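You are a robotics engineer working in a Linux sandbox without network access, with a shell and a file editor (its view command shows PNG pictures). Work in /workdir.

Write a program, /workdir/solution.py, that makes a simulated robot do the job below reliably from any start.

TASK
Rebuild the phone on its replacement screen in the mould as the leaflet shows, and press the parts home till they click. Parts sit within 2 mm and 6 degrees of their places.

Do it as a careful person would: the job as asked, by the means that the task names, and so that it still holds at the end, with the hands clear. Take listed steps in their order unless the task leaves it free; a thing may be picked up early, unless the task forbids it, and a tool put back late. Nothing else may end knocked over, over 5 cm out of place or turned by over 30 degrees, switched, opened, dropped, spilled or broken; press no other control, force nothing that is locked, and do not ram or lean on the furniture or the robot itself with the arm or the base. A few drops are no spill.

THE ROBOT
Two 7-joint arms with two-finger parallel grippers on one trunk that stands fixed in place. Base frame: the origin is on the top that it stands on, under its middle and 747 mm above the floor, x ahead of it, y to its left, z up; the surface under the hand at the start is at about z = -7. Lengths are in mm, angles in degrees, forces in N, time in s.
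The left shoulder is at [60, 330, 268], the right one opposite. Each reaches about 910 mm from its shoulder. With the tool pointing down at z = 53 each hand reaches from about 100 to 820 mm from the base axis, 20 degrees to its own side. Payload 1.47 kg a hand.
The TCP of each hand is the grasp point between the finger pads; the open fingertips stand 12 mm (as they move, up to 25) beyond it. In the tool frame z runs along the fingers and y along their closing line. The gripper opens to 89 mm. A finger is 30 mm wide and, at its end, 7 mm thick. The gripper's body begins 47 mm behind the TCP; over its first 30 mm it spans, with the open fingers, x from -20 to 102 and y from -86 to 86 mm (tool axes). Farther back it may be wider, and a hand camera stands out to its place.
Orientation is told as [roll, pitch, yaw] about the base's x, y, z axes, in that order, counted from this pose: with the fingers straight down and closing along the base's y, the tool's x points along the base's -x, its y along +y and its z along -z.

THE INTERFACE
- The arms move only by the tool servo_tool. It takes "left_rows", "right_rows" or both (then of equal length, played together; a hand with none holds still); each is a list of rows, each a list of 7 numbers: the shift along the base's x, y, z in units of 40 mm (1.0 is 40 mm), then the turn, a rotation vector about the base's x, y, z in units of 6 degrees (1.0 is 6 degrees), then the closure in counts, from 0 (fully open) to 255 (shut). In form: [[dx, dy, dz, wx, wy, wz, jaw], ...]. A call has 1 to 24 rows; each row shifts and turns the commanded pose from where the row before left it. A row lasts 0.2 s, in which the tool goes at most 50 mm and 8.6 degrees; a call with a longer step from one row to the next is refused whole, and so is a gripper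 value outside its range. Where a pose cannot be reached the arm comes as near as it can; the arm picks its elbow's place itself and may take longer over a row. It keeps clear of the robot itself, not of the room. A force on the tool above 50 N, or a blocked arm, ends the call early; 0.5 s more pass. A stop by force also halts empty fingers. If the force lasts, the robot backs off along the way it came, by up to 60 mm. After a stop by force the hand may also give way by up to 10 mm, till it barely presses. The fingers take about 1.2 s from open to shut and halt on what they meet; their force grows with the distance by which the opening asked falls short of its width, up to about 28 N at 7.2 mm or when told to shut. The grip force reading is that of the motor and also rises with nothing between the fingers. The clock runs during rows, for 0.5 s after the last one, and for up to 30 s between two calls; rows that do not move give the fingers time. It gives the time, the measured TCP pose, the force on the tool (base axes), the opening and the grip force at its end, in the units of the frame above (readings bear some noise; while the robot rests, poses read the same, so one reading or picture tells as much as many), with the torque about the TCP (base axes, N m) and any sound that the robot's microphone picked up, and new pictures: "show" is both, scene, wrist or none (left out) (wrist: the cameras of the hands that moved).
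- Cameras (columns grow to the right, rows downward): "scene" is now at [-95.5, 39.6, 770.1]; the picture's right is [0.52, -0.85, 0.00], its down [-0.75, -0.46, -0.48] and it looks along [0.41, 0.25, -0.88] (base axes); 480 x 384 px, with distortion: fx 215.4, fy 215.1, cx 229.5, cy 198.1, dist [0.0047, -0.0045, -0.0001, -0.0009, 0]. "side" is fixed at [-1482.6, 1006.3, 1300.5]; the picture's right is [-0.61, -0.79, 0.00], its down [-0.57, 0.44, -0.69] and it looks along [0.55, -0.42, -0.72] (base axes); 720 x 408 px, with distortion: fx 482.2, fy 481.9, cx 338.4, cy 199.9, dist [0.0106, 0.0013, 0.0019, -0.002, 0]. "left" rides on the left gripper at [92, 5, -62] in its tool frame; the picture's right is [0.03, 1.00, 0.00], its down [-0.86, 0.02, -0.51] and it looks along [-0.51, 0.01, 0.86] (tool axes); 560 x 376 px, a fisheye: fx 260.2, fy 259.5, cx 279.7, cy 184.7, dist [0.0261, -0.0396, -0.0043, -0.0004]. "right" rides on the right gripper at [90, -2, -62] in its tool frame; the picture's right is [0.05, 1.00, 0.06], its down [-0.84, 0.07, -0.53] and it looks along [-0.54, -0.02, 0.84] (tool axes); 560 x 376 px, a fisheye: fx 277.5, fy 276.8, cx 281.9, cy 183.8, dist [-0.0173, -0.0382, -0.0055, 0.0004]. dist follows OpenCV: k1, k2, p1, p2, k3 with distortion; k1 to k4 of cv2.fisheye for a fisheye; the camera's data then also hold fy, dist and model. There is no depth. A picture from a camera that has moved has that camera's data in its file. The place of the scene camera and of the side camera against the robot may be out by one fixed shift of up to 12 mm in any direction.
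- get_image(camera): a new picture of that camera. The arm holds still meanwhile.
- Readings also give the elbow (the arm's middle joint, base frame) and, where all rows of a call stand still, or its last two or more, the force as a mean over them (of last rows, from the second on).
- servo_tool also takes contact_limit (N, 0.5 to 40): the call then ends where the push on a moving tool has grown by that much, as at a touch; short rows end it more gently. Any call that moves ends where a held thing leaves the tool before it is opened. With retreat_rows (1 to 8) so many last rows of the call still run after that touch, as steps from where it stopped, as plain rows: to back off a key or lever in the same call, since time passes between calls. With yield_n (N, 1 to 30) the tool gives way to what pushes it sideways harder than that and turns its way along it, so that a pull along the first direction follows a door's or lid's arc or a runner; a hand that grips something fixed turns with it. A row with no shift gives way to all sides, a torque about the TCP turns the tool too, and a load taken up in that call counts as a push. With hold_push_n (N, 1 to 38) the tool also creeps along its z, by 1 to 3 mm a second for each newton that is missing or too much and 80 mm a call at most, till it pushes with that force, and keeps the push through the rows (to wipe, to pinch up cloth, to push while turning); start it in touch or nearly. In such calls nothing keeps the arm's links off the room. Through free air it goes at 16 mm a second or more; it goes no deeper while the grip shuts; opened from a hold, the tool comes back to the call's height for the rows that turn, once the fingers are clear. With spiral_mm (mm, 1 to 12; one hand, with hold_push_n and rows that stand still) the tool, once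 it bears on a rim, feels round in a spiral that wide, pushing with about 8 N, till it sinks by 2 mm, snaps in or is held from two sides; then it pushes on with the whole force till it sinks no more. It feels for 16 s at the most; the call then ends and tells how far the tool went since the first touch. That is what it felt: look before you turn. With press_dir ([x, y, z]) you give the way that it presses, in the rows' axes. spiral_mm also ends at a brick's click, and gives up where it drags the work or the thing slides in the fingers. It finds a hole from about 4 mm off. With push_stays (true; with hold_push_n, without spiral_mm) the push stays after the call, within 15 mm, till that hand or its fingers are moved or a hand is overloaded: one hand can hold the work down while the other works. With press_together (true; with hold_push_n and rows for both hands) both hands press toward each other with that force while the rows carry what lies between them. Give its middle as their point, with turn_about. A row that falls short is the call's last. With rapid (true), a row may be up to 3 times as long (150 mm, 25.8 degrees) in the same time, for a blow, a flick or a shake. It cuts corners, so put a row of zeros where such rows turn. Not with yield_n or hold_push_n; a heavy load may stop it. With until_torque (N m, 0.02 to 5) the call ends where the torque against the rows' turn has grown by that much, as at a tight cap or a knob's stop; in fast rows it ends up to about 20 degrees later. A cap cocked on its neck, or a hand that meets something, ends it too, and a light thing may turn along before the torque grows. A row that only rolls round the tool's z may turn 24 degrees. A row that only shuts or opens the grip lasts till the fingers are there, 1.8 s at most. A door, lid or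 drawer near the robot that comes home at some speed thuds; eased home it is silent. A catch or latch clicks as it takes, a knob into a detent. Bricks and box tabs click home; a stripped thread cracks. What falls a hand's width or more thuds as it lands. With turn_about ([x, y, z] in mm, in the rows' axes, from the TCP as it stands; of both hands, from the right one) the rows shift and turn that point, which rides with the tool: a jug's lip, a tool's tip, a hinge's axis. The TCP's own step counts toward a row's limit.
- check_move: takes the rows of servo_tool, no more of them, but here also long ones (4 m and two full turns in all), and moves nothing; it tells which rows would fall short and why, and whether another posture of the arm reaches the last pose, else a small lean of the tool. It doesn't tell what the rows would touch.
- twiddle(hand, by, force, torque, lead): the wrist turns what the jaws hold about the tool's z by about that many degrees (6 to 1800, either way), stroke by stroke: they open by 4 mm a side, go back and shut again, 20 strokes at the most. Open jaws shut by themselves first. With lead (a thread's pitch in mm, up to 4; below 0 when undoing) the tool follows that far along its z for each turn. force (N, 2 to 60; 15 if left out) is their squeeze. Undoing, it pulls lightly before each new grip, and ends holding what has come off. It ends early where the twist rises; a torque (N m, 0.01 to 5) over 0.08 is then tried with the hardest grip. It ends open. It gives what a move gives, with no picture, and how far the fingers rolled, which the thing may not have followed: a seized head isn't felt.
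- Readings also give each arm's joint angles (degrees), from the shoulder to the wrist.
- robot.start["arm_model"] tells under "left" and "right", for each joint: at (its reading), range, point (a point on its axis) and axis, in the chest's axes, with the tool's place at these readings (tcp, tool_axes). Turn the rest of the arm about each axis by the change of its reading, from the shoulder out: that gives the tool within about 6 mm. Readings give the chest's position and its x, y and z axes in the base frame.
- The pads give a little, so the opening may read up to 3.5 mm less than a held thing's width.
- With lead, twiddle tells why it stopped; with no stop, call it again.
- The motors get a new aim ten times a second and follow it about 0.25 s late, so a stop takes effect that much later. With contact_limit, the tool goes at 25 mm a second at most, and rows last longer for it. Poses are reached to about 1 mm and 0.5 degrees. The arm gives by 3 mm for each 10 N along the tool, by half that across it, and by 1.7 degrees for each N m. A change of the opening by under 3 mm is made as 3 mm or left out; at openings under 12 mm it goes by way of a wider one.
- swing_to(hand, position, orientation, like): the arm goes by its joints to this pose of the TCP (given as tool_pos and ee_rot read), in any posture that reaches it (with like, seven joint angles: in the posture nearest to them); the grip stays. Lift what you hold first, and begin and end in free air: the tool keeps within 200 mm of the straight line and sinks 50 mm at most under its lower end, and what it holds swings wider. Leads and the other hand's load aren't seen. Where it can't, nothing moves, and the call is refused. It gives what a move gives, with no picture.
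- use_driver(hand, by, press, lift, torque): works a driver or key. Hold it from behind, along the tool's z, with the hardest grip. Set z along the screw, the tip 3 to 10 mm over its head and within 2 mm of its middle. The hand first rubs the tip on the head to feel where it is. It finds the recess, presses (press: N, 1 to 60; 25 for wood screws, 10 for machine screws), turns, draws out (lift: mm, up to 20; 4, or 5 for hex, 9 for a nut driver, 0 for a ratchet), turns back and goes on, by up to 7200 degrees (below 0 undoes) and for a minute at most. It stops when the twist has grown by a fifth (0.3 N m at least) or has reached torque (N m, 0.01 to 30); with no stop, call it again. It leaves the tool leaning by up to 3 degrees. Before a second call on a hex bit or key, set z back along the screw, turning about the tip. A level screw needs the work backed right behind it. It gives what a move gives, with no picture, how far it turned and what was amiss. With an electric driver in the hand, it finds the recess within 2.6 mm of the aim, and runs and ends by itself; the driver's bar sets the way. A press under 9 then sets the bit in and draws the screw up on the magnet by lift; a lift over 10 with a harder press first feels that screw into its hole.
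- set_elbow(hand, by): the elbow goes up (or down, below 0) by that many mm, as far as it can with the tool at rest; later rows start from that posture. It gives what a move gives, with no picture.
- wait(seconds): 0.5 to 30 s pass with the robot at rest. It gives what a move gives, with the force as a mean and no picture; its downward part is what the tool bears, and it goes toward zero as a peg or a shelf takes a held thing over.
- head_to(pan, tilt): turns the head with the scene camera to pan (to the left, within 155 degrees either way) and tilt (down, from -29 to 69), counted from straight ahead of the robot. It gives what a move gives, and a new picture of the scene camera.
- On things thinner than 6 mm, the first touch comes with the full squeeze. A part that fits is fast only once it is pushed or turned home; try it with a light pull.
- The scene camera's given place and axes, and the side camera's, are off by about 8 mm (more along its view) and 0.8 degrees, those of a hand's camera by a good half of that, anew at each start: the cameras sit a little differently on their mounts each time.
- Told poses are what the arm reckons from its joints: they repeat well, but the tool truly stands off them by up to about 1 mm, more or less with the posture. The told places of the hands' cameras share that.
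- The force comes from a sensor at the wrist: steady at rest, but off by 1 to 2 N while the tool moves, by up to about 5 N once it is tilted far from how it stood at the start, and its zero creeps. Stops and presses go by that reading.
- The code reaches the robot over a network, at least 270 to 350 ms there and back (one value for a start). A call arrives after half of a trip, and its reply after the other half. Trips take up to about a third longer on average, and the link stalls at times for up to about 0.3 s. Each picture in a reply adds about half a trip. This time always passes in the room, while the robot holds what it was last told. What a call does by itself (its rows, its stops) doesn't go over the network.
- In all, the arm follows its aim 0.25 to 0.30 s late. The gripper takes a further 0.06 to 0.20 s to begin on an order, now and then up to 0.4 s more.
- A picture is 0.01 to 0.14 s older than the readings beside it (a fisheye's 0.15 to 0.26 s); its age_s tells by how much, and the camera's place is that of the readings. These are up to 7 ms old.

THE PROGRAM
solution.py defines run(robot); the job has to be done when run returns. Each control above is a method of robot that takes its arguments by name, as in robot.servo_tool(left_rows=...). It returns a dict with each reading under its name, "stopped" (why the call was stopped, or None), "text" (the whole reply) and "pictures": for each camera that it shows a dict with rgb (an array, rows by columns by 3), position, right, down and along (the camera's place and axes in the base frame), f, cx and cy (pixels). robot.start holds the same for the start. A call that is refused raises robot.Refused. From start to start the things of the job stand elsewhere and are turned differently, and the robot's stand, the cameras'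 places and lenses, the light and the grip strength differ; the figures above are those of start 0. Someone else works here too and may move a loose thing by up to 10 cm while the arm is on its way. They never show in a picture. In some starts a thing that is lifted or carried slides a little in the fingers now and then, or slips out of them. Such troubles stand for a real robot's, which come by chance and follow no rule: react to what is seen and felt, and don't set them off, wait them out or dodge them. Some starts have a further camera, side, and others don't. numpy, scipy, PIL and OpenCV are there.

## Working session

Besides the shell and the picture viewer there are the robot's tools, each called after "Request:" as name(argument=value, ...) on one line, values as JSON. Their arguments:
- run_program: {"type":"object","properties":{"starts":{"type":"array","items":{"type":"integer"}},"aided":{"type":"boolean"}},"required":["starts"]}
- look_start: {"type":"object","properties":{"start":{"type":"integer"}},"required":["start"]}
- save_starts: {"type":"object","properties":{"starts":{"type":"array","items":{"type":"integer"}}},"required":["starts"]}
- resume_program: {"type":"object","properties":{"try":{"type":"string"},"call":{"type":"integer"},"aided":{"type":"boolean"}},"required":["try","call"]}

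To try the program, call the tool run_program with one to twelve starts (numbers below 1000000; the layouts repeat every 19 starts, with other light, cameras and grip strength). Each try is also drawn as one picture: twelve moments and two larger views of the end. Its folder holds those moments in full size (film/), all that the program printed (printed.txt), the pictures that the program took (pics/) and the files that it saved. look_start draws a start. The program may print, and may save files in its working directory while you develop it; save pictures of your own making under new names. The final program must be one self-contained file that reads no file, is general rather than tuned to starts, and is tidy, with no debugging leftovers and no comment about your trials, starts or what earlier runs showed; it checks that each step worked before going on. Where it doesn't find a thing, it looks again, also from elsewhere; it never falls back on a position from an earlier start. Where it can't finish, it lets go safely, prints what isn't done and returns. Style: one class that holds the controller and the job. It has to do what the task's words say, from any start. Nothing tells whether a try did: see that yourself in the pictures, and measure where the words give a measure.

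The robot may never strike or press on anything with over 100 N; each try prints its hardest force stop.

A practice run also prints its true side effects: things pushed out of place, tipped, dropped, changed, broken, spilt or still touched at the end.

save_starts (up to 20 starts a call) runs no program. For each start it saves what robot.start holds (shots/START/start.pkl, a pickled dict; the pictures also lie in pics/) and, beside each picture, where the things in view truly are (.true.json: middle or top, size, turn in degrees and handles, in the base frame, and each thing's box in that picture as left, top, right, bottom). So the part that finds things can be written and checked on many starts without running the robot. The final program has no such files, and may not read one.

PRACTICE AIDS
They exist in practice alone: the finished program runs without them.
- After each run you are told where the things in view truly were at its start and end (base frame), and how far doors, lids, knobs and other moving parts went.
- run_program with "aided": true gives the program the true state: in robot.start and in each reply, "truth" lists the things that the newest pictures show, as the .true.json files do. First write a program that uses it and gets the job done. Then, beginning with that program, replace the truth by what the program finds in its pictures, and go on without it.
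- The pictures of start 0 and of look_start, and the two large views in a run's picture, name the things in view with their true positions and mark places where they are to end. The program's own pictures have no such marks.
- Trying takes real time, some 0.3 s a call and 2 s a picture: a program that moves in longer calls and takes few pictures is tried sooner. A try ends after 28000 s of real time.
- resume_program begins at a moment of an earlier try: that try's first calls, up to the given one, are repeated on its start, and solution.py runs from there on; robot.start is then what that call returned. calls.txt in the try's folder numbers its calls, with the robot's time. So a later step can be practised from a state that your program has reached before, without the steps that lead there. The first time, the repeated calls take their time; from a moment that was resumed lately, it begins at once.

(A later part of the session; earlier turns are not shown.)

```bash
cd /workdir && cat src/p4_motion.py src/p5_find.py
```

```text
    # ---- Arms ----

    def tool(self, hand):
        """The measured pose of a TCP; its axes are those of the base when the fingers point down at yaw 0."""
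        axes = Rotation.from_euler("xyz", self.reading[hand + "_ee_rot"], degrees=True).as_matrix()
        return pose_at(self.reading[hand + "_tool_pos"], axes=axes)

    def opening(self, hand):
        return float(self.reading[hand + "_gripper_width"])

    def force(self, hand):
        return np.array(self.reading[hand + "_force"], float)

    def joints(self, hand):
        return np.array(self.reading[hand + "_joint angles"], float)

    def shoulder(self, hand):
        return np.array(self.robot.start["arm_model"][hand]["point"][0][:2], float)

    def polar(self, hand, position):
        """The distance and the bearing of a place from a shoulder."""
        x, y = np.asarray(position)[:2] - self.shoulder(hand)
        return float(np.hypot(x, y)), float(np.degrees(np.arctan2(y, x)))

    def around(self, hand, distance, bearing, z):
        return np.r_[self.shoulder(hand) + distance * turn([0, 0, bearing])[:2, 0], z]

    def wrist_for(self, hand, pose):
        """The angle of the last joint that a pose takes with the elbow up, counted like a yaw."""
        return wrap(yaw_of(pose) - self.polar(hand, pose[:3, 3])[1] + 180)

    def wrist_now(self, hand):
        joint = SIDE[hand] * self.joints(hand)[6]
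        return joint + wrap(self.wrist_for(hand, self.aim[hand]) - joint)

    def note(self, reply):
        """Keeps the readings of a reply, and whether a clip was heard."""
        self.reading = reply
        self.clicked |= any(sound in str(reply.get("heard")) for sound in ("snap", "click"))
        for line in reply["text"].split("\n"):  # DEV
            if not line.startswith(("left_", "right_", "chest", "head", "clock", "stops so far")) and "joints allow" not in line and "as much as was asked" not in line:  # DEV
                print("     |", reply["clock"], line.replace("the force on the tool changed by as much as was asked; the commanded pose now lies on the row's line, as far along as the tool got", "touch")[:260])  # DEV
        return reply

    def rows_to(self, hand, poses):
        rows, last = [], self.aim[hand]
        for pose in poses:
            spin = Rotation.from_matrix(pose[:3, :3] @ last[:3, :3].T).as_rotvec(degrees=True)
            rows.append([float(v) for v in np.r_[(pose[:3, 3] - last[:3, 3]) / 40, spin / 6]] + [self.jaw[hand]])
            last = pose
        return rows

    def play(self, hand, poses, show=None, **options):
        """Takes a hand through poses, one a row. Tells whether it got to the last."""
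        for first in range(0, len(poses), 24):
            chunk = poses[first:first + 24]
            if show and first + 24 >= len(poses):
                options["show"] = show
            reply = self.note(self.robot.servo_tool(**{hand + "_rows": self.rows_to(hand, chunk)}, **options))
            self.aim[hand] = chunk[-1].copy()
            short = "out of reach" in reply["text"] and np.abs(between(chunk[-1], self.tool(hand))).max() > 1.5
            if reply["stopped"] or short:
                self.aim[hand] = self.tool(hand)
                return False
        return True

    @staticmethod
    def line(start, end, stride):
        """Poses that lead straight from one pose to another."""
        twist = between(start, end)
        count = int(max(np.linalg.norm(twist[:3]) / stride, np.linalg.norm(twist[3:]) / min(8.0, stride))) + 1
        return [moved(start, twist * k / count) for k in range(1, count + 1)]

    def crossing(self, hand, start, end, wrist, stride):
        """Poses from one pose to another; close to its base, where it is cramped, the arm only goes in or out."""
        gates = []
        for pose in (start, end):
            distance, bearing = self.polar(hand, pose[:3, 3])
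            gates.append(pose_at(self.around(hand, max(distance, ROOMY), bearing, pose[2, 3]), axes=pose[:3, :3]))
        out = [] if np.allclose(gates[0], start) else self.line(start, gates[0], 12.0)
        back = [] if np.allclose(gates[1], end) else self.line(gates[1], end, 12.0)
        return out + self.arc(hand, *gates, wrist, stride) + back

    def arc(self, hand, start, end, wrist, stride):
        """Poses from one pose to another that keep off the arm's own base and the stop of its last joint."""
        bearing = self.polar(hand, start[:3, 3])[1]
        spin = self.wrist_for(hand, end) - wrist
        lean = [Rotation.from_matrix(turn([0, 0, -yaw_of(p)]) @ p[:3, :3]).as_rotvec(degrees=True)
                for p in (start, end)]
        shares = np.linspace(0, 1, 101)
        points = start[:3, 3] + np.outer(shares, end[:3, 3] - start[:3, 3])
        reach, bearings = np.array([self.polar(hand, point) for point in points]).T
        reach = np.maximum(reach, ROOMY)
        points = np.array([self.around(hand, *place) for place in zip(reach, bearings, points[:, 2])])
        track = np.c_[points, yaw_of(start) + bearings - bearing + spin * shares,
                      lean[0] + np.outer(shares, lean[1] - lean[0])]
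        steps = np.diff(track, axis=0)
        effort = np.r_[0, np.cumsum(np.maximum(np.linalg.norm(steps[:, :3], axis=1) / stride,
                                               np.linalg.norm(steps[:, 3:], axis=1) / 7.5) + 1e-9)]
        marks = np.linspace(0, effort[-1], int(effort[-1]) + 2)[1:]
        track = np.array([np.interp(marks, effort, column) for column in track.T]).T
        return [pose_at(row[:3], axes=turn([0, 0, row[3]]) @ turn(row[4:])) for row in track]

    def route(self, hand, goal, height, start=None, stride=40.0):
        """Poses that lead up to a height if need be, across and down to a goal."""
        wrist = self.wrist_now(hand) if start is None else self.wrist_for(hand, start)
        start = self.aim[hand] if start is None else start
        above_start, above_goal = start.copy(), goal.copy()
        above_start[2, 3], above_goal[2, 3] = max(start[2, 3], height), max(goal[2, 3], height)
        poses = self.line(start, above_start, 20.0) if start[2, 3] < height else []
        poses += self.crossing(hand, above_start, above_goal, wrist, stride)
        return poses + ([above_goal] + self.line(above_goal, goal, 15.0) if goal[2, 3] < height else [])

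    def swing(self, hand, pose):
        """Takes an arm by its joints to a pose, with the elbow up."""
        bearing = self.polar(hand, pose[:3, 3])[1]
        like = [-SIDE[hand] * bearing, -15, 0, 140, 0, 55, SIDE[hand] * self.wrist_for(hand, pose)]
        try:
            self.note(self.robot.swing_to(hand=hand, position=[float(v) for v in pose[:3, 3]],
                                          orientation=[0.0, 0.0, yaw_of(pose)], like=[float(v) for v in like]))
        except self.robot.Refused as refusal:
            print("swing refused", refusal)  # DEV
            return False
        self.aim[hand] = self.tool(hand) if self.reading["stopped"] else pose.copy()
        return not self.reading["stopped"]

    def jaws(self, hand, opening):
        jaw = int(round(255 * (1 - opening / FULL_OPENING)))
        if jaw != self.jaw[hand]:
            self.jaw[hand] = jaw
            self.play(hand, [self.aim[hand]] * 2)

    def feel(self, hand, goal, stride=1.0):
        """Moves a hand slowly toward a pose. Tells whether it touched something on the way."""
        return not self.play(hand, self.line(self.aim[hand], goal, stride) + [goal] * 2, contact_limit=2.0)

    def travel(self, hand, goal, show=None):
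        """Takes an empty hand over the work to a pose and lets it come to rest. Tells whether it got there."""
        pad = self.mould[hand][2, 3]
        height = pad + (150 if self.aim[hand][2, 3] > pad + 250 else 47)
        arrived = self.play(hand, self.route(hand, goal, height) + [goal] * (4 if show else 2), show)
        if self.reading["stopped"]:
            raise RuntimeError(f"the {hand} hand was stopped: {self.reading['stopped']}")
        self.drift.append((hand[0], *(self.tool(hand) - self.aim[hand])[:3, 3].round(1).tolist()))  # DEV
        self.trim(hand)
        return arrived

    def trim(self, hand):
        """Draws the reckoned aim toward the pose of a hand at rest in free air, as sums of rows drift."""
        self.aim[hand] = moved(self.aim[hand], between(self.aim[hand], self.tool(hand)) / 2)

    def shot(self, hand):
        return self.make_shot(hand, self.reading["pictures"][hand], self.tool(hand), self.opening(hand))

    def look(self, hand, goal):
        """A picture from a pose, or from as near to it as the arm gets."""
        if not self.travel(hand, goal, show="wrist"):
            self.play(hand, [self.aim[hand]] * 4, show="wrist")
        return self.shot(hand)

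    def depth(self, points):
        """How far places lie behind the mould, toward the leaflet and the wall."""
        return carry(np.linalg.inv(self.mould[self.working]), points)[..., 1]

    def strain(self, hand, pose):
        """How awkward a pose is for an arm; infinite where it is out of reach."""
        reach = self.polar(hand, carry(pose, (0, 0, WRIST_HEIGHT)))[0]
        room = self.polar(OTHER[hand], pose[:3, 3])[0]
        wrist = abs(self.wrist_for(hand, pose))
        if not NEAREST < reach < FARTHEST or room < 165 or wrist > 165:
            return np.inf
        camera = self.depth(carry(pose, (-120, 0, 0)))
        excess = np.array([210 - reach, reach - 670, 215 - room, wrist - 120, camera - 130])
        return float(np.maximum(excess, 0) @ (0.04, 0.08, 0.06, 0.04, 0.02))

    def parking(self, hand, places):
        """The cost and the bearing of the best way to keep an arm clear of the other one's work at some places."""
        work = np.concatenate([np.linspace(self.shoulder(OTHER[hand]), place[:2], 8) for place in places])
        now = self.polar(hand, self.aim[hand][:3, 3])[1]
        deepest = max(200.0, self.depth(self.around(hand, 300, now, 0)) + 1)
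        options = []
        for bearing in SIDE[hand] * np.arange(-60, 111, 10):
            arc = np.array([self.around(hand, 300, angle, 0) for angle in np.linspace(now, bearing, 10)])
            gap = np.linalg.norm(work - arc[-1, :2], axis=1).min()
            cost = max(0.0, 300 - gap) / 15 + max(0.0, self.depth(arc).max() - deepest) / 3
            options.append((cost + abs(bearing - now) / 1000, bearing))
        return min(options)

    def park(self, hand, bearing=None):
        """Lifts a hand high over the work and draws it in, with its elbow up."""
        now = SIDE[hand] * max(SIDE[hand] * self.polar(hand, self.aim[hand][:3, 3])[1], -60)
        wrist = float(np.clip(self.wrist_now(hand), -80, 80))
        stops = [(now, 370)] * int(self.aim[hand][2, 3] < 350) + [(now if bearing is None else bearing, 470)]
        for angle, z in stops:
            goal = pose_at(self.around(hand, 300, angle, z), angle + 180 + wrist)
            if np.abs(between(self.aim[hand], goal)).max() > 5:
                self.play(hand, self.route(hand, goal, min(self.aim[hand][2, 3] + 40, 370)))
        if abs(self.joints(hand)[2]) > 35:
            self.swing(hand, goal)

    def make_room(self, hand, places):
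        """Parks the other arm away from where a hand is going to work."""
        self.working = hand
        self.park(OTHER[hand], self.parking(OTHER[hand], places)[1])
        if abs(self.joints(hand)[2]) > 55:
            self.park(hand)

    # ---- Finding things ----

    def record(self, tag, name, shots, **more):  # DEV
        import pickle  # DEV
        hand = shots[0].camera  # DEV
        self.records.append(dict(tag=tag, name=name, hand=hand, mount=self.mount[hand].copy(), scale=self.scale, clock=self.reading["clock"], mould=self.mould.get(hand), phone=self.phone.copy(), seated=list(self.seated), truth=self.reading.get("truth"),  # DEV
                                 shots=[dict(lens={k: v for k, v in s.lens.items() if k != "rgb"}, tool=s.tool, opening=s.opening, total=int(s.lens["rgb"].sum())) for s in shots], **more))  # DEV
        pickle.dump(self.records, open("records.pkl", "wb"))  # DEV

    def view(self, hand, target, wrist, height=55.0, offset=35.0):
        """A picture of a place from a height, with the camera on the side that an angle of the wrist gives."""
        yaw = self.polar(hand, target)[1] + 180 + wrist
        position = target + turn([0, 0, yaw]) @ (offset, 0, height)
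        position[2] = max(position[2], self.mould[hand][2, 3] + 48)
        for arm, nearest, farthest in ((OTHER[hand], 225, np.inf), (hand, ROOMY, 680)):
            distance, bearing = self.polar(arm, position)
            position = self.around(arm, np.clip(distance, nearest, farthest), bearing, position[2])
        return self.look(hand, pose_at(position, yaw))

    def two_views(self, hand, target):
        side = 1 if self.wrist_now(hand) > 0 else -1
        return [self.view(hand, target, side * wrist) for wrist in (80, -80)]

    def nearer_hand(self, place):
        return min(HANDS, key=lambda hand: self.polar(hand, place)[0])

    def find_mould(self):
        """Finds the mould roughly with the head camera, turning the head and the arms aside if need be."""
        picture = self.robot.start["pictures"]["scene"]
        for pan, bearing in ((0, 10), (35, -20), (-35, 40), (0, 60), (None, None)):
            shot = self.make_shot("scene", picture)
            for peak in self.search(shot, "mould", np.array([280, 0, 15.0]), 520, 4):
                match = self.fit([shot], self.model("mould"), peak.pose, (20, 20, 0.01, 0.01, 0.01, 10), (1, 1))
                print("scene", match.pose[:3, 3].round(), round(yaw_of(match.pose)), round(match.likeness, 2))  # DEV
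                if match.likeness > VERY_LIKE:
                    self.mould = {hand: match.pose.copy() for hand in HANDS}
                    return
            if pan is not None:
                for hand in HANDS:
                    self.park(hand, SIDE[hand] * bearing)
                picture = self.note(self.robot.head_to(pan=pan, tilt=62))["pictures"]["scene"]
        raise RuntimeError("the mould was not found")

    def calibrate(self, hand):
        """Measures the mould, its size and the place of a hand's camera together, from all round and by touch."""
        model, centre = self.model("mould"), self.mould[hand][:3, 3].copy()
        self.make_room(hand, [centre])
        self.jaws(hand, FULL_OPENING)
        side = 1 if self.wrist_now(hand) > 0 else -1
        shots = [self.view(hand, centre, side * wrist, height, offset) for wrist, height, offset in
                 ((135, 110, 10), (85, 60, 30), (30, 130, 20), (-30, 60, 10), (-85, 100, 35), (-135, 60, 10))]
        self.mount[hand] = np.eye(4)
        matches = [(shot, self.fit([shot], model, peak.pose, (10, 10, 10, 0.01, 0.01, 8), (6, 3)))
                   for shot in shots for peak in self.search(shot, "mould", centre, 60, 1)]
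        print("cal", hand, [round(m.likeness, 2) for _, m in matches], end=" ")  # DEV
        sightings = [(shot.told[:3, :3], match.pose) for shot, match in matches if match.likeness > LIKE]
        if len(sightings) < 2:
            raise RuntimeError(f"the {hand} hand does not see the mould")
        table = np.vstack([np.c_[np.eye(3), -axes] for axes, _ in sightings] + [0.1 * np.eye(3, 6, 3)])
        places = np.concatenate([pose[:3, 3] for _, pose in sightings] + [np.zeros(3)])
        centre, shift = np.linalg.lstsq(table, places, rcond=None)[0].reshape(2, 3)
        self.mount[hand] = pose_at(shift)
        match = SimpleNamespace(pose=pose_at(centre, yaw_of(sum(pose for _, pose in sightings))))
        for levels in ((6, 4, 2), (1,)):
            match = self.fit(shots, model, match.pose, (12, 12, 12, 0.01, 0.01, 5), levels, calibrate=True, resize=True)
            for shot in shots:
                shot.clear = self.clear_pixels(shot)
        if match.likeness < LIKE:
            raise RuntimeError(f"the {hand} hand does not see the mould")
        self.mould[hand] = match.pose
        error = self.pad_height(hand) - match.pose[2, 3]
        self.mould[hand] = raised(match.pose, error)
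        self.mount[hand][:3, 3] += shots[0].told[2, :3] * error
        print(self.mould[hand][:3, 3].round(2), round(yaw_of(match.pose), 2), between(np.eye(4), self.mount[hand]).round(2), round(self.scale, 4), round(match.likeness, 2))  # DEV
        self.record("cal", "mould", shots, pose=self.mould[hand])  # DEV

    def pad_height(self, hand):
        """Feels how high the mould's pad is, or its plate where the pad is too near the arm's base."""
        spots = [(self.mould[hand] @ pose_at((0, y * self.scale, 50), yaw), level)
                 for y, level in ((0, 0.0), (43, PLATE), (-43, PLATE)) for yaw in (0, 180)]
        above, level = min(spots, key=lambda spot: self.strain(hand, spot[0]) - spot[1])
        self.jaws(hand, 0)
        self.travel(hand, self.leaned_in_reach(hand, above))
        above = self.aim[hand]
        if not self.feel(hand, raised(above, level - 42), 2.0):
            raise RuntimeError(f"the {hand} hand does not feel the mould")
        self.play(hand, [raised(self.tool(hand), 4)] * 3)
        self.feel(hand, raised(self.aim[hand], -9), 0.7)
        height = self.fingertips(self.tool(hand), 0)[:, 2].min() - level * self.scale
        self.travel(hand, above)
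        return height

    def survey(self, names, spots):
        """Looks down from over some spots beside the mould, and notes where parts seem to lie."""
        best = {}
        for x, y in spots:
            centre = carry(self.mould[self.working], (x, y, PEDESTAL))
            hand = self.nearer_hand(centre)
            self.make_room(hand, [centre])
            self.jaws(hand, FULL_OPENING)
            shot = self.view(hand, centre, 0 if self.polar(hand, centre)[0] < 250 else self.wrist_now(hand).clip(-80, 80), 170, -10)
            self.record("survey", None, [shot], centre=centre)  # DEV
            for name in names:
                for peak in self.search(shot, name, centre, 170, 2):
                    match = self.fit([shot], self.model(name), peak.pose, (5, 5, 0.01, 0.01, 0.01, 10), (2, 1))
                    if match.likeness * match.visible > best.get(name, 0.45):
                        best[name], self.places[name] = match.likeness * match.visible, match.pose
        if names: print("survey", {n: (round(best[n], 2), *self.places[n][:2, 3].round().astype(int).tolist(), round(yaw_of(self.places[n]))) for n in best})  # DEV
        return best

    def backdrop(self, hand, pose):
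        """What lies under a part that is at the mould."""
        if np.linalg.norm(pose[:3, 3] - self.mould[hand][:3, 3]) < 150:
            return self.model("mould", *self.seated), self.mould[hand] @ self.phone
        return None

    def seat(self, hand, name):
        return self.mould[hand] @ self.phone @ pose_at(np.multiply(SEATS[name], self.scale))

    def measure_phone(self, hand, shots):
        """Measures the mould anew, and where the phone lies in its play."""
        built = self.model("mould", *self.seated)
        whole = self.fit(shots, built, self.mould[hand], (1, 1, 0.2, 0.01, 0.01, 0.5), (3, 2))
        if whole.likeness < LIKE:
            print("   mould unlike", round(whole.likeness, 2))  # DEV
            return
        self.mould[hand] = whole.pose
        if "frame" in self.seated:
            phone = self.fit(shots, self.model(*self.seated), whole.pose @ self.phone, (0.7, 0.7, 0.01, 0.01, 0.01, 0.7),
                             (2, 1), (self.model("mould"), whole.pose))
            self.phone = np.linalg.inv(whole.pose) @ phone.pose

    def settle_fit(self, shots, name, guess, spread, backdrop, tilt=(12, 12)):
        """Fits a part at the slope of a guess, or at another slope where that matches clearly better."""
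        model = self.model(name)
        levels = (3, 2, 1) if np.ptp(model.corners[:, :2], axis=0).min() > 15 else (2, 1)
        level = self.fit(shots, model, guess, (*spread[:3], 0.01, 0.01, spread[3]), levels, backdrop)
        sloping = self.fit(shots, model, guess, (*spread[:3], *tilt, spread[3]), (2, 1), backdrop, start=level.pose)
        return sloping if sloping.likeness > level.likeness + 0.03 else level

    def pick_out(self, shots, name, guess, backdrop):
        """The best match of a part anywhere near a guess in two pictures, at any height."""
        model, matches = self.model(name), []
        pad = self.mould[shots[0].camera][2, 3]
        for shot, other in (shots, shots[::-1]):
            eye = self.eye(shot)[:3, 3]
            for peak in self.search(shot, name, guess[:3, 3], 110, 2):
                ray = peak.pose[:3, 3] - eye
                poses = [pose_at(eye + ray * (pad + z - eye[2]) / ray[2], yaw_of(peak.pose))
                         for z in np.arange(MAT, HOVER, 3.0)]
                pose = max(poses, key=lambda pose: self.compare(other, model, pose, 3).likeness)
                matches.append(self.settle_fit(shots, name, pose, (4, 4, 4, 12), backdrop))
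        return matches

    def locate(self, hand, name):
        """Measures a part from close by. Tells whether it is about where it was thought to be."""
        guess = pose_at(self.places[name][:3, 3], yaw_of(self.places[name]))
        self.make_room(hand, [guess[:3, 3], self.mould[hand][:3, 3]])
        shots = self.two_views(hand, guess[:3, 3])
        if self.backdrop(hand, guess):
            self.measure_phone(hand, [self.without(shot, name, guess) for shot in shots])
        backdrop = self.backdrop(hand, guess)
        matches = [self.settle_fit(shots, name, guess @ pose_at((0, 0, 0), yaw), (4, 4, 4, 12), backdrop)
                   for yaw in ((0,) if name in SYMMETRY else (0, 180))]
        if max(match.likeness for match in matches) < VERY_LIKE:
            matches += self.pick_out(shots, name, guess, backdrop)
        best = max(matches, key=lambda match: match.likeness * match.visible)
        print(" locate", name, hand, [round(m.likeness, 2) for m in matches], "off guess", between(guess, best.pose).round(1), "z", round(best.pose[2, 3] - self.mould[hand][2, 3], 2))  # DEV
        self.record("locate", name, shots, guess=guess, pose=best.pose, likeness=best.likeness)  # DEV
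        if best.likeness * best.visible < LIKE:
            self.look_round(name, self.places.pop(name)[:3, 3])
            return False
        self.places[name] = best.pose
        return np.linalg.norm(best.pose[:2, 3] - guess[:2, 3]) < 25

    def look_round(self, name, last=None):
        """Looks for a lost part round its last place, then all over the mat."""
        if last is not None:
            x, y, _ = carry(np.linalg.inv(self.mould[self.working]), last)
            if self.survey([name], [(x + step, min(y, 60)) for step in (-40, 40)]).get(name, 0) > VERY_LIKE:
                return
        if not self.survey([name], [(x, y) for x in range(-450, 451, 150) for y in (-90, 60)]):
            raise RuntimeError(f"the {name} was not found")
```

```bash
cd /workdir && cat src/p6_job.py
```

```text
    # ---- Planning a grip ----

    def fingertips(self, tool, opening, slack=0.0):
        """Points on the ends of both fingers, and within some slack round them."""
        reach, z = FINGER_WIDTH / 2 + slack / 4, -self.tip_length(opening)
        tip = lattice((-reach, opening / 2 + 0.3, z), (reach, opening / 2 + FINGER_END + slack, z), (21, 9, 1))
        return carry(tool, np.r_[tip, tip * (1, -1, 1)])

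    def overlap(self, points, model, pose):
        """How far some points would have to rise to be clear of a thing."""
        local = carry(np.linalg.inv(pose), points)[:, None] / self.scale
        low, high = model.boxes[:, 0], model.boxes[:, 1]
        over = ((local[..., :2] > low[:, :2]) & (local[..., :2] < high[:, :2])).all(-1)
        return float(np.max((high[:, 2] - local[..., 2]) * over, initial=0.0)) * self.scale

    def leaned_in_reach(self, hand, pose):
        """A pose leaned about its fingertips away from the arm's base, as far as the arm needs there."""
        reach, bearing = self.polar(hand, carry(pose, (0, 0, WRIST_HEIGHT)))
        angle = np.degrees(max(0.0, NEAREST + 2 - reach) / (WRIST_HEIGHT + 15))
        pivot = carry(pose, (0, 0, -22))
        return pose_at(pivot, axes=turn(turn([0, 0, bearing])[:, 1] * angle)) @ pose_at(-pivot) @ pose

    def release_pose(self, hand, name, grip, width):
        """The lowest pose that holds a part over its seat and touches nothing, and the part's fall from there."""
        seat = self.seat(hand, name)
        tool = self.leaned_in_reach(hand, seat @ grip)
        part = tool @ np.linalg.inv(grip)
        tool[:2, 3] += seat[:2, 3] - part[:2, 3]
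        lift = max(seat[2, 3] - carry(part, self.model(name).corners * self.scale)[:, 2].min(),
                   self.overlap(self.fingertips(tool, width, 2.5), *self.backdrop(hand, seat)))
        return raised(tool, lift), part[2, 3] + lift - seat[2, 3]

    def grip_pose(self, name, grip, flip, pitch, roll):
        """The tool's pose in a part's axes for one of its grips, leaned so that both pads still hold it."""
        yaw, x, y, width, depth = grip
        tips = pose_at((x * self.scale, y * self.scale, -depth), yaw + flip)
        if pitch:
            way = np.sign(pitch)
            span = way * carry(np.linalg.inv(tips), self.model(name).corners * self.scale)[:, 0]
            sink = min(np.ptp(span), 12) / 2 * np.tan(np.radians(abs(pitch)))
            corner = (way * min(span.max() + 1, FINGER_WIDTH / 2), 0, -sink)
            tips = tips @ pose_at(corner, axes=turn([0, pitch, 0])) @ pose_at((-way * FINGER_WIDTH / 2, 0, 0))
        sink = width / 2 * np.tan(np.radians(abs(roll)))
        return moved(tips, (0, 0, -sink, roll, 0, 0)) @ pose_at((0, 0, self.tip_length(width * self.scale)))

    def ways(self, hand, name):
        """The ways in which a hand can take a part to its seat, the best first."""
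        place, seat = self.places[name], self.seat(hand, name)
        size = np.ptp(self.model(name).corners, axis=0)
        fallen = abs(place[2, 3] - self.mould[hand][2, 3] - PEDESTAL) > 4.5
        parking = self.parking(OTHER[hand], [place[:3, 3], seat[:3, 3]])[0]
        leans = [(pitch, roll) for pitch in (0, 4, -4, 8, -8, 12, -12, 16, -16, 20, -20) for roll in (0, 4, -4)]
        found = []
        for rank, grip in enumerate(GRIPS[name]):
            width = grip[3] * self.scale
            flimsy = fallen and size[2] < 2.5 and grip[3] > size[:2].min() + 1
            for flip in (0, 180):
                holds = [(self.grip_pose(name, grip, flip, *lean), lean) for lean in leans]
                for spin in range(0, 360, max(SYMMETRY.get(name, 360), 30)):
                    turned = place @ pose_at((0, 0, 0), spin)
                    for hold, (pitch, roll) in islice((h for h in holds if self.strain(hand, turned @ h[0]) < np.inf), 2):
                        take = turned @ hold
                        put, fall = self.release_pose(hand, name, hold, width)
                        tips = self.fingertips(take, width, 6.0)
                        crowding = sum(min(3.0, self.overlap(tips, self.model(other), pose))
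                                       for other, pose in self.places.items() if other != name)
                        if self.backdrop(hand, place):
                            crowding += min(4.0, self.overlap(tips, *self.backdrop(hand, place)))
                        key = (name, hand, rank, spin)
                        cost = (rank + abs(pitch) / 4 + abs(roll) / 2 + fall / 2 + 3 * crowding + 6 * flimsy + parking
                                + self.strain(hand, take) + self.strain(hand, put) + 2 * self.tried.count(key))
                        found.append(SimpleNamespace(cost=cost, key=key, grip=hold, take=take, put=put, width=width,
                                                     note=(rank, flip, spin, pitch, roll, round(float(fall), 1), round(crowding, 1)),  # DEV
                                                     ))
        return sorted((way for way in found if way.cost < np.inf), key=lambda way: way.cost)

    def over(self, hand, tool, opening, height):
        """A pose shifted up or down till the fingertips are at a height over the pad."""
        return raised(tool, self.mould[hand][2, 3] + height - self.fingertips(tool, opening)[:, 2].min())

    def choose_way(self, hand, name):
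        """The best way to take a part that the arm says it can go."""
        for way in self.ways(hand, name)[:16]:
            start, end = (self.over(hand, pose, way.width, CARRY) for pose in (way.take, way.put))
            there, back = self.route(hand, start, 0), self.route(hand, end, 0, start)
            poses = there[::len(there) // 8 + 1] + [start, way.take, start] + back[::len(back) // 10 + 1] + [end, way.put]
            reply = self.robot.check_move(**{hand + "_rows": self.rows_to(hand, poses)})
            if "would fall short" not in reply["text"]:
                print("  way", hand, way.note, round(way.cost, 1), "r", round(self.polar(hand, way.take[:3, 3])[0]), round(self.polar(hand, way.put[:3, 3])[0]))  # DEV
                return way
            print("  no way", way.note, len(poses), reply["text"][:200])  # DEV
            self.tried.append(way.key)
        raise RuntimeError(f"the {hand} hand cannot take the {name} to its seat")

    # ---- Handling a part ----

    def offset(self, hand, name):
        """How a part lies against its seat: a shift and a rotation vector in the seat's axes."""
        step = np.linalg.inv(self.seat(hand, name)) @ self.places[name]
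        yaw = yaw_of(step)
        return between(np.eye(4), step @ pose_at((0, 0, 0), wrap(yaw, SYMMETRY.get(name, 360)) - yaw))

    def at_seat(self, hand, name):
        offset = self.offset(hand, name)
        return np.hypot(*offset[:2]) < 4 and abs(offset[5]) < 15 and np.hypot(*offset[3:5]) < 25

    def pick(self, hand, name, way):
        """Takes a part up, and gives the tool's pose in the part's axes."""
        place = way.take @ np.linalg.inv(way.grip)
        opening = max(way.width + 8, 15.0)
        self.jaws(hand, opening)
        above = self.over(hand, way.take, opening, HOVER if place[2, 3] < self.mould[hand][2, 3] else CARRY + 5)
        shot = self.look(hand, above)
        match = self.fit([shot], self.model(name), place, (0.5, 0.5, 0.01, 0.01, 0.01, 0.5), (2, 1),
                         self.backdrop(hand, place))
        print("  last look", round(match.likeness, 2), round(match.visible, 2), between(place, match.pose).round(2)[[0, 1, 5]], end=" ")  # DEV
        self.record("pre", name, [shot], guess=place, pose=match.pose, likeness=match.likeness)  # DEV
        if match.likeness < 0.4 or np.abs(between(place, match.pose)).max() > 2.5:
            raise RuntimeError(f"the {name} has been moved")
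        self.tried.append(way.key)
        touched = self.feel(hand, raised(way.take, 7), 3.0) or self.feel(hand, way.take)
        short = self.tool(hand)[2, 3] - way.take[2, 3]
        if touched and short > 8:
            raise RuntimeError(f"something is in the way of the {name}")
        if touched:
            self.play(hand, [self.pushed(hand, self.tool(hand), 1.5)] * 2)
        self.jaws(hand, 0)
        self.play(hand, [self.aim[hand]] * 2)
        grip = np.linalg.inv(place) @ self.tool(hand)
        print("grip", touched, between(way.take, self.tool(hand)).round(2)[:3], round(way.width, 1), self.opening(hand), self.force(hand))  # DEV
        if not -4 < self.opening(hand) - way.width < 2.5:
            raise RuntimeError(f"the fingers missed the {name}")
        slip = between(way.grip, grip)
        return moved(way.grip, slip * (1, 0, 1, 0, 1, 0))

    def bring(self, hand, name, grip, width):
        """Carries a part low over the work till it hangs over its seat, and takes a picture of it there."""
        put = self.release_pose(hand, name, grip, width)[0]
        start, end = (self.over(hand, pose, width, CARRY) for pose in (self.aim[hand], put))
        hover = self.over(hand, put, width, HOVER)
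        poses = self.line(self.aim[hand], start, 6.0) + [start]
        poses += self.crossing(hand, start, end, self.wrist_now(hand), 25.0) + [end] + self.line(end, hover, 4.0)
        arrived = self.play(hand, poses + [hover] * 4, show="wrist")
        self.places[name] = self.tool(hand) @ np.linalg.inv(grip)
        if not arrived or self.opening(hand) < width - 4:
            self.places[name][2, 3] = self.mould[hand][2, 3] + PEDESTAL
            raise RuntimeError(f"the {name} did not get to the mould")
        self.trim(hand)
        return self.shot(hand)

    def lay_in(self, hand, name, shot, width):
        """Measures a held part and its seat in one picture, lowers the part and lets go of it."""
        guess = self.places[name]
        self.measure_phone(hand, [self.without(shot, name, guess)])
        along = np.abs(guess[:3, :3].T @ shot.tool[:3, :3])
        match = self.settle_fit([shot], name, guess, (*(along @ (2.0, 0.3, 0.3)), 0.7), self.backdrop(hand, guess),
                                tilt=(along @ (1.0, 6.0, 0.0))[:2])
        slid = np.abs(between(guess, match.pose)[:3]).max() > 0.9
        part = match.pose if match.likeness > (0.4 if slid else LIKE) else guess
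        print("  held", round(match.likeness, 2), round(match.visible, 2), between(guess, match.pose).round(2), "phone", between(np.eye(4), self.phone).round(2)[[0, 1, 5]], end=" ")  # DEV
        self.record("held", name, [shot], guess=guess, pose=match.pose, likeness=match.likeness)  # DEV
        grip = np.linalg.inv(part) @ shot.tool
        put, fall = self.release_pose(hand, name, grip, width)
        goal = raised(put, 0.5)
        aim = goal.copy()
        for _ in range(5):
            touched = self.feel(hand, raised(aim, max(3.0, self.aim[hand][2, 3] - aim[2, 3])), 3.0) or self.feel(hand, aim, 1.5)
            error = self.tool(hand)[:2, 3] - goal[:2, 3]
            if touched or np.linalg.norm(error) < 0.3:
                break
            aim[:2, 3] -= error / 2
        print("put", _, touched, (self.tool(hand) - goal)[:3, 3].round(2), "fall", round(fall, 1))  # DEV
        self.let_go(hand)
        self.places[name] = raised(self.seat(hand, name), 1.0)

    def let_go(self, hand):
        """Opens the fingers just enough to free what they hold, and lifts them clear."""
        self.jaws(hand, max(self.opening(hand) + 7, 14.0))
        self.lift_clear(hand)

    def lift_clear(self, hand):
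        above = self.over(hand, self.aim[hand], self.opening(hand), CARRY + 5)
        if above[2, 3] > self.aim[hand][2, 3]:
            self.play(hand, self.line(self.aim[hand], above, 6.0))

    def pushed(self, hand, pose, depth):
        """A pose aimed into the work, and a little toward the shoulder, as a loaded arm creeps outward."""
        inward = unit(self.shoulder(hand) - pose[:2, 3])
        return pose_at(np.r_[0.3 * inward, -1] * depth) @ pose

    def press_pose(self, hand, name):
        yaw, x, y = PRESSES.get(name, (0, 0, 0))
        poses = [self.seat(hand, name) @ pose_at((x * self.scale, y * self.scale, self.tip_length(0)), yaw + flip)
                 for flip in (0, 180)]
        return min(poses, key=lambda pose: self.strain(hand, pose))

    def touch_top(self, hand, name, spot):
        """Sets the shut fingers on a part, and gives the force that they read in free air."""
        self.jaws(hand, 0)
        self.travel(hand, self.over(hand, spot, 0, HOVER + 4))
        rest = self.force(hand)
        if not self.feel(hand, raised(spot, -3)):
            raise RuntimeError(f"the fingers do not feel the {name}")
        print("  touch", round(self.tool(hand)[2, 3] - spot[2, 3], 2), end=" ")  # DEV
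        return rest

    def nudge(self, hand, name):
        """Slides a part that lies a little off into its seat, with the fingers resting on its top."""
        seat, spot, offset = self.seat(hand, name), self.press_pose(hand, name), self.offset(hand, name)
        self.touch_top(hand, name, seat @ pose_at((*offset[:2], 0), offset[5]) @ np.linalg.inv(seat) @ spot)
        start = self.pushed(hand, self.tool(hand), 1.5)
        end = self.pushed(hand, raised(spot, self.tool(hand)[2, 3] - spot[2, 3]), 2.0)
        self.play(hand, [start] * 2 + self.line(start, end, 1.0) + [end] * 2)
        print("nudged", between(spot, self.tool(hand)).round(2), self.force(hand))  # DEV
        self.lift_clear(hand)
        self.places[name] = raised(seat, 1.0)

    def press(self, hand, name, limit):
        """Presses a part straight down, harder step by step, till it clicks or the force is at a limit."""
        spot = self.press_pose(hand, name)
        rest = self.touch_top(hand, name, spot)
        touch = self.tool(hand)
        for _ in range(16):
            push = self.force(hand) - rest
            if self.clicked or push[2] > limit:
                break
            step = float(np.clip((limit + 2 - push[2]) / 2.6, 1.0, 2.0))
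            if not self.play(hand, [pose_at((*0.15 * push[:2], 0)) @ self.pushed(hand, self.aim[hand], step)] * 2):
                break
        print("pressed", (self.force(hand) - rest).round(), (self.tool(hand) - spot)[:3, 3].round(2), self.clicked)  # DEV
        self.play(hand, self.line(self.aim[hand], raised(touch, 2), 3.0))
        self.lift_clear(hand)

    def recover(self, hand):
        """Sets down whatever a hand still holds, and lifts the hand clear."""
        if self.jaw[hand] == 255 and self.opening(hand) > 3:
            if self.force(hand)[2] < 4:
                self.feel(hand, self.over(hand, self.aim[hand], self.opening(hand), MAT), 2.0)
            self.let_go(hand)
        self.lift_clear(hand)

    # ---- The job ----

    def hand_for(self, name):
        """The hand that is best placed for the next thing to do with a part."""
        def cost(hand):
            if self.at_seat(self.working, name):
                effort = self.strain(hand, self.press_pose(hand, name))
            else:
                effort = min((way.cost for way in self.ways(hand, name)), default=np.inf)
            return effort + 1.5 * (hand != self.working), self.polar(hand, self.places[name][:3, 3])[0]
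        return min(HANDS, key=cost)

    def advance(self, name, pressed):
        """Looks at a part and does the next thing that it needs. Gives the name of that step."""
        if name not in self.places:
            self.look_round(name)
        hand = self.hand_for(name)
        if not self.locate(hand, name):
            return "looked"
        if not self.at_seat(hand, name):
            self.clicked = False
            way = self.choose_way(hand, name)
            grip = self.pick(hand, name, way)
            self.lay_in(hand, name, self.bring(hand, name, grip, way.width), way.width)
            return "laid in"
        offset = self.offset(hand, name)
        print("  offset", offset.round(2), "phone", between(np.eye(4), self.phone).round(2)[[0, 1, 5]])  # DEV
        shift = np.hypot(*offset[:2]) + abs(np.radians(offset[5])) * np.abs(self.model(name).corners).max() / 2
        home = shift < 1.5 and offset[2] < 1.0 and np.hypot(*offset[3:5]) < 5
        if home and (self.clicked or (pressed and name in UNCLIPPED)):
            return "home"
        if shift > (0.6 if pressed else 1.1) and not self.clicked:
            self.nudge(hand, name)
            return "nudged"
        self.press(hand, name, LIGHT_PRESS if name in UNCLIPPED else FULL_PRESS)
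        return "pressed"

    def install(self, name):
        """Works on one part till it is seen to sit in its place."""
        step, self.clicked = None, False
        print("==", name, self.reading["clock"])  # DEV
        for _ in range(9):
            try:
                step = self.advance(name, step == "pressed")
            except RuntimeError as setback:
                print(f"Trying again: {setback}.")
                self.recover(self.working)
                step = None
            if step == "home":
                self.seated.append(name)
                del self.places[name]
                return
        self.seated.append(name); self.places.pop(name, None); print("!!!!! NOT SEATED", name); return  # DEV
        raise RuntimeError(f"the {name} would not go home")

    def build(self):
        try:
            for hand in HANDS:
                self.park(hand)
            self.find_mould()
            for hand in sorted(HANDS, key=lambda hand: abs(self.polar(hand, self.mould[hand][:3, 3])[0] - 450)):
                self.calibrate(hand)
                if np.allclose(self.mount[OTHER[hand]], np.eye(4)):
                    self.mould[OTHER[hand]] = self.mould[hand].copy()
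            self.survey(ORDER, [(x, 0) for x in (-370, -200, 200, 370)])
            for name in ORDER:
                self.install(name)
        except (RuntimeError, self.robot.Refused) as setback:
            print(f"Stopped: {setback}. Not done: {', '.join(name for name in ORDER if name not in self.seated)}.")
            if self.mould:
                self.recover(self.working)
        self.park(self.working)
        print("END", self.reading["clock"], self.seated)  # DEV


def run(robot):
    np.set_printoptions(suppress=True, linewidth=200, legacy="1.25")  # DEV
    PhoneBuilder(robot).build()
```

```bash
cd /workdir && cat rec.py dev.py x0.py e_collect.py; sed -n 1,80p geo.py; ls runs | tail -20; nproc; free -g
```

```text
from dev import *
_idx={}
def records(run):
    d=sorted(glob.glob(f'/workdir/runs/{run}*'))[0]; R=pickle.load(open(d+'/records.pkl','rb'))
    idx={}
    for f in sorted(glob.glob(d+'/pics/*.json')):
        if 'true' not in f: idx.setdefault(tuple(np.round(json.load(open(f))['position'],1)),[]).append(f[:-5]+'.png')
    keys=list(idx); K=np.array(keys)
    for r in R:
        r['dir']=d
        for s in r['shots']:
            dd=np.linalg.norm(K-np.array(s['lens']['position']),axis=1); s['files']=[f for k in np.flatnonzero(dd<0.3) for f in idx[keys[k]]]
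    return R
_B=fake(9)
def restore(r):
    B=_B; h=r['hand']; B.mount[h]=r['mount'].copy(); B.scale=r['scale']; B.mould={k:r['mould'].copy() for k in S.HANDS}; B.phone=r['phone'].copy(); B.seated=list(r['seated']); B.working=h
    shots=[]
    for s in r['shots']:
        for f in s['files']:
            rgb=cv2.imread(f)[...,::-1]
            if int(rgb.sum())==s['total']: break
        else: raise KeyError('picture missing')
        shots.append(B.make_shot(h,dict(s['lens'],rgb=rgb.copy()),s['tool'],s['opening']))
    return B,shots
import glob,types,sys,time,os
from geo import *
np.set_printoptions(precision=2,suppress=True,linewidth=200)
S=types.ModuleType('S'); exec(''.join(open(f).read() for f in sorted(glob.glob('/workdir/src/p*.py'))),S.__dict__)
from scipy.spatial.transform import Rotation as Rot
def shot_of(B,f,h):
    p=pickle.load(open(f,'rb')); r=p['read']
    tool=S.pose_at(r[h+'_tool_pos'],axes=Rot.from_euler('xyz',r[h+'_ee_rot'],degrees=True).as_matrix())
    s=B.make_shot(h,p,tool,r[h+'_gripper_width']); s.truth=p.get('truth'); return s
def pp(P): return np.r_[P[:3,3],Rot.from_matrix(P[:3,:3]).as_euler('xyz',degrees=True)]
def viz(m,z=2,g=1.3):
    a=m.seen*(0.5+0.5*m.clear[...,None])*g; e=128+3*(m.seen-m.drawn)*m.clear[...,None]
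    return cv2.resize(np.clip(np.hstack([a,m.drawn*g,e]),0,255).astype(np.uint8),None,fx=z,fy=z,interpolation=cv2.INTER_CUBIC)
NAMES={'screen':'replacement screen','frame':'middle frame','main board':'green main board','camera':'square camera','earpiece':'small earpiece','socket board':'blue socket board','motor':'coin motor','loudspeaker':'black loudspeaker','battery':'flat battery','shield':'steel shield','cover':'blue rear cover'}
def fake(s=9): return S.PhoneBuilder(types.SimpleNamespace(start=pickle.load(open(f'/workdir/shots/{s}/start.pkl','rb'))))
def cam(B,s): E=B.eye(s); return dict(s.lens,position=E[:3,3],right=E[:3,0],down=E[:3,1],along=E[:3,2])
def gam(im,g=.65): return (255*(np.clip(im,0,255)/255.)**g).astype(np.uint8)


import re,pickle
np.set_printoptions(precision=2,suppress=True,linewidth=200)
NAMES={'screen':'replacement screen','frame':'middle frame','main board':'green main board','camera':'square camera','earpiece':'small earpiece','socket board':'blue socket board','motor':'coin motor','loudspeaker':'black loudspeaker','battery':'flat battery','shield':'steel shield','cover':'blue rear cover'}
def pp(P): return np.r_[P[:3,3],Rotation.from_matrix(P[:3,:3]).as_euler('xyz',degrees=True)]
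def keep(B,h,name):
    p=dict(B.reading['pictures'][h]); p['truth']=B.reading.get('truth'); p['read']={k:v for k,v in B.reading.items() if k not in('pictures','truth','arm_model')}
    pickle.dump(p,open(f'{name}.pkl','wb'))
TR={}
def truth(B):
    for t in B.reading.get('truth') or []: TR[t['name']]=t
def look(B,h,g,name,height=0):
    B.play(h,B.route(h,g,height)+[g]*4,show='wrist'); keep(B,h,name); truth(B)
    return B.make_shot(h,B.reading['pictures'][h],B.tool(h),B.opening(h))
def jaws(B,h,w):
    B.jaw[h]=int(round(255*(1-w/88.8))); B.play(h,[B.aim[h]]*2)
def go(B,h,r,az,z,w,**k):
    g=pose_at(B.around(h,r,az,z),az+w+180); return B.play(h,B.route(h,g,z)+[g]*2,**k)
def up(P,dz):
    Q=P.copy(); Q[2,3]+=dz; return Q
def run(robot):
    np.set_printoptions(suppress=True, linewidth=200, legacy="1.25")
    B=PhoneBuilder(robot); truth(B)
    for hand in HANDS: B.park(hand)
    B.find_mould()
    for hand in sorted(HANDS, key=lambda hand: abs(B.polar(hand, B.mould[hand][:3, 3])[0] - 450)):
        B.calibrate(hand); truth(B)
        if np.allclose(B.mount[OTHER[hand]], np.eye(4)): B.mould[OTHER[hand]] = B.mould[hand].copy()
    for x in (-370,-200,200,370): B.survey([],[(x,0)]); truth(B)
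    todo=[(B.nearer_hand(TR[t]['centre']),n,TR[t]) for n,t in NAMES.items() if t in TR]
    for h,n,t in sorted(todo,key=lambda a:a[0]!=B.working):
        g=pose_at([*t['centre'][:2],t['foot_top_z'][0]],t['yaw']); B.make_room(h,[g[:3,3]]); B.jaws(h,0)
        B.record('locate',n,B.two_views(h,g[:3,3]),guess=g,pose=g,likeness=0)
    pickle.dump(B.drift,open('drift.pkl','wb')); pickle.dump(TR,open('truth.pkl','wb'))
import numpy as np, cv2, pickle, json
def project(c,P):
    P=np.asarray(P,float); d=P-np.asarray(c['position'])
    x=d@np.asarray(c['right']); y=d@np.asarray(c['down']); z=d@np.asarray(c['along']); k=c['dist']
    if c['model']=='fisheye':
        r=np.hypot(x,y)+1e-12; t=np.arctan2(r,z); t2=t*t
        td=t*(1+t2*(k[0]+t2*(k[1]+t2*(k[2]+t2*k[3]))))
        td=np.where(t<1.25,td,9)
        u,v=td*x/r,td*y/r
    else:
        z=np.maximum(z,1e-3); a,b=x/z,y/z; r2=np.minimum(a*a+b*b,4)
        g=1+r2*(k[0]+r2*(k[1]+r2*k[4]))
        u=a*g+2*k[2]*a*b+k[3]*(r2+2*a*a); v=b*g+k[2]*(r2+2*b*b)+2*k[3]*a*b
    return np.stack([c['f']*u+c['cx'],c['fy']*v+c['cy']],-1)
def plane(c,o,ex,ey,w,h,res):
    """picture of a plane, ex to the right, ey up; centre o"""
    nx,ny=int(round(w/res)),int(round(h/res))
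    a=(np.arange(nx)-(nx-1)/2)*res; b=-(np.arange(ny)-(ny-1)/2)*res
    P=np.asarray(o,float)+a[None,:,None]*np.asarray(ex,float)+b[:,None,None]*np.asarray(ey,float)
    uv=project(c,P).astype(np.float32)
    return cv2.remap(c['rgb'],uv[...,0],uv[...,1],cv2.INTER_CUBIC)
def ortho(c,o,yaw,w,h,res):
    a=np.radians(yaw); return plane(c,o,[np.cos(a),np.sin(a),0],[-np.sin(a),np.cos(a),0],w,h,res)
def load(f):
    if f.endswith('.pkl'): return pickle.load(open(f,'rb'))
    c=json.load(open(f[:-4]+'.json')); c['rgb']=cv2.imread(f)[...,::-1].copy()
    for k in ('position','right','down','along','dist'): c[k]=np.array(c[k])
    return c
def save(n,im): cv2.imwrite(f'/workdir/v/{n}.png',np.ascontiguousarray(im[...,::-1] if im.ndim==3 else im))
def grid(ims,n,pad=2):
    h=max(i.shape[0] for i in ims)+pad; w=max(i.shape[1] for i in ims)+pad
    out=np.full((h*((len(ims)+n-1)//n),w*n,3),60,np.uint8)
    for k,i in enumerate(ims):
        if i.ndim==2: i=np.dstack([i]*3)
        out[k//n*h:k//n*h+i.shape[0],k%n*w:k%n*w+i.shape[1]]=i
    return out
def label(im,t,col=(255,255,0)):
    im=np.ascontiguousarray(im); cv2.putText(im,str(t),(2,12),0,0.45,col,1,cv2.LINE_AA); return im
def ticks(im,res,step=10):
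    im=np.ascontiguousarray(im); h,w=im.shape[:2]
    for k in range(-60,61):
        x=int(round((w-1)/2+k*step/res)); y=int(round((h-1)/2-k*step/res))
        if 0<=x<w: cv2.line(im,(x,h-1),(x,h-8),(0,255,255),1); cv2.putText(im,str(k*step),(x-10,h-10),0,0.35,(0,255,255),1)
        if 0<=y<h: cv2.line(im,(0,y),(8,y),(0,255,255),1); cv2.putText(im,str(k*step),(10,y+4),0,0.35,(0,255,255),1)
        for j in range(-60,61):
            y=int(round((h-1)/2-j*step/res))
            if 0<=x<w and 0<=y<h: im[y:y+2,x:x+2]=(0,255,255)
    return im
025_start9
026_start9
027_start9
028_start9
029_start1
029_start10
029_start18
029_start3
029_start5
029_start8
030_start1
030_start12
030_start13
030_start3
030_start6
030_start8
031_start13
032_start13
033_start9
034_start13
2
               total        used        free      shared  buff/cache   available
Mem:               3           0           3           0           0           3
Swap:              0           0           0
```

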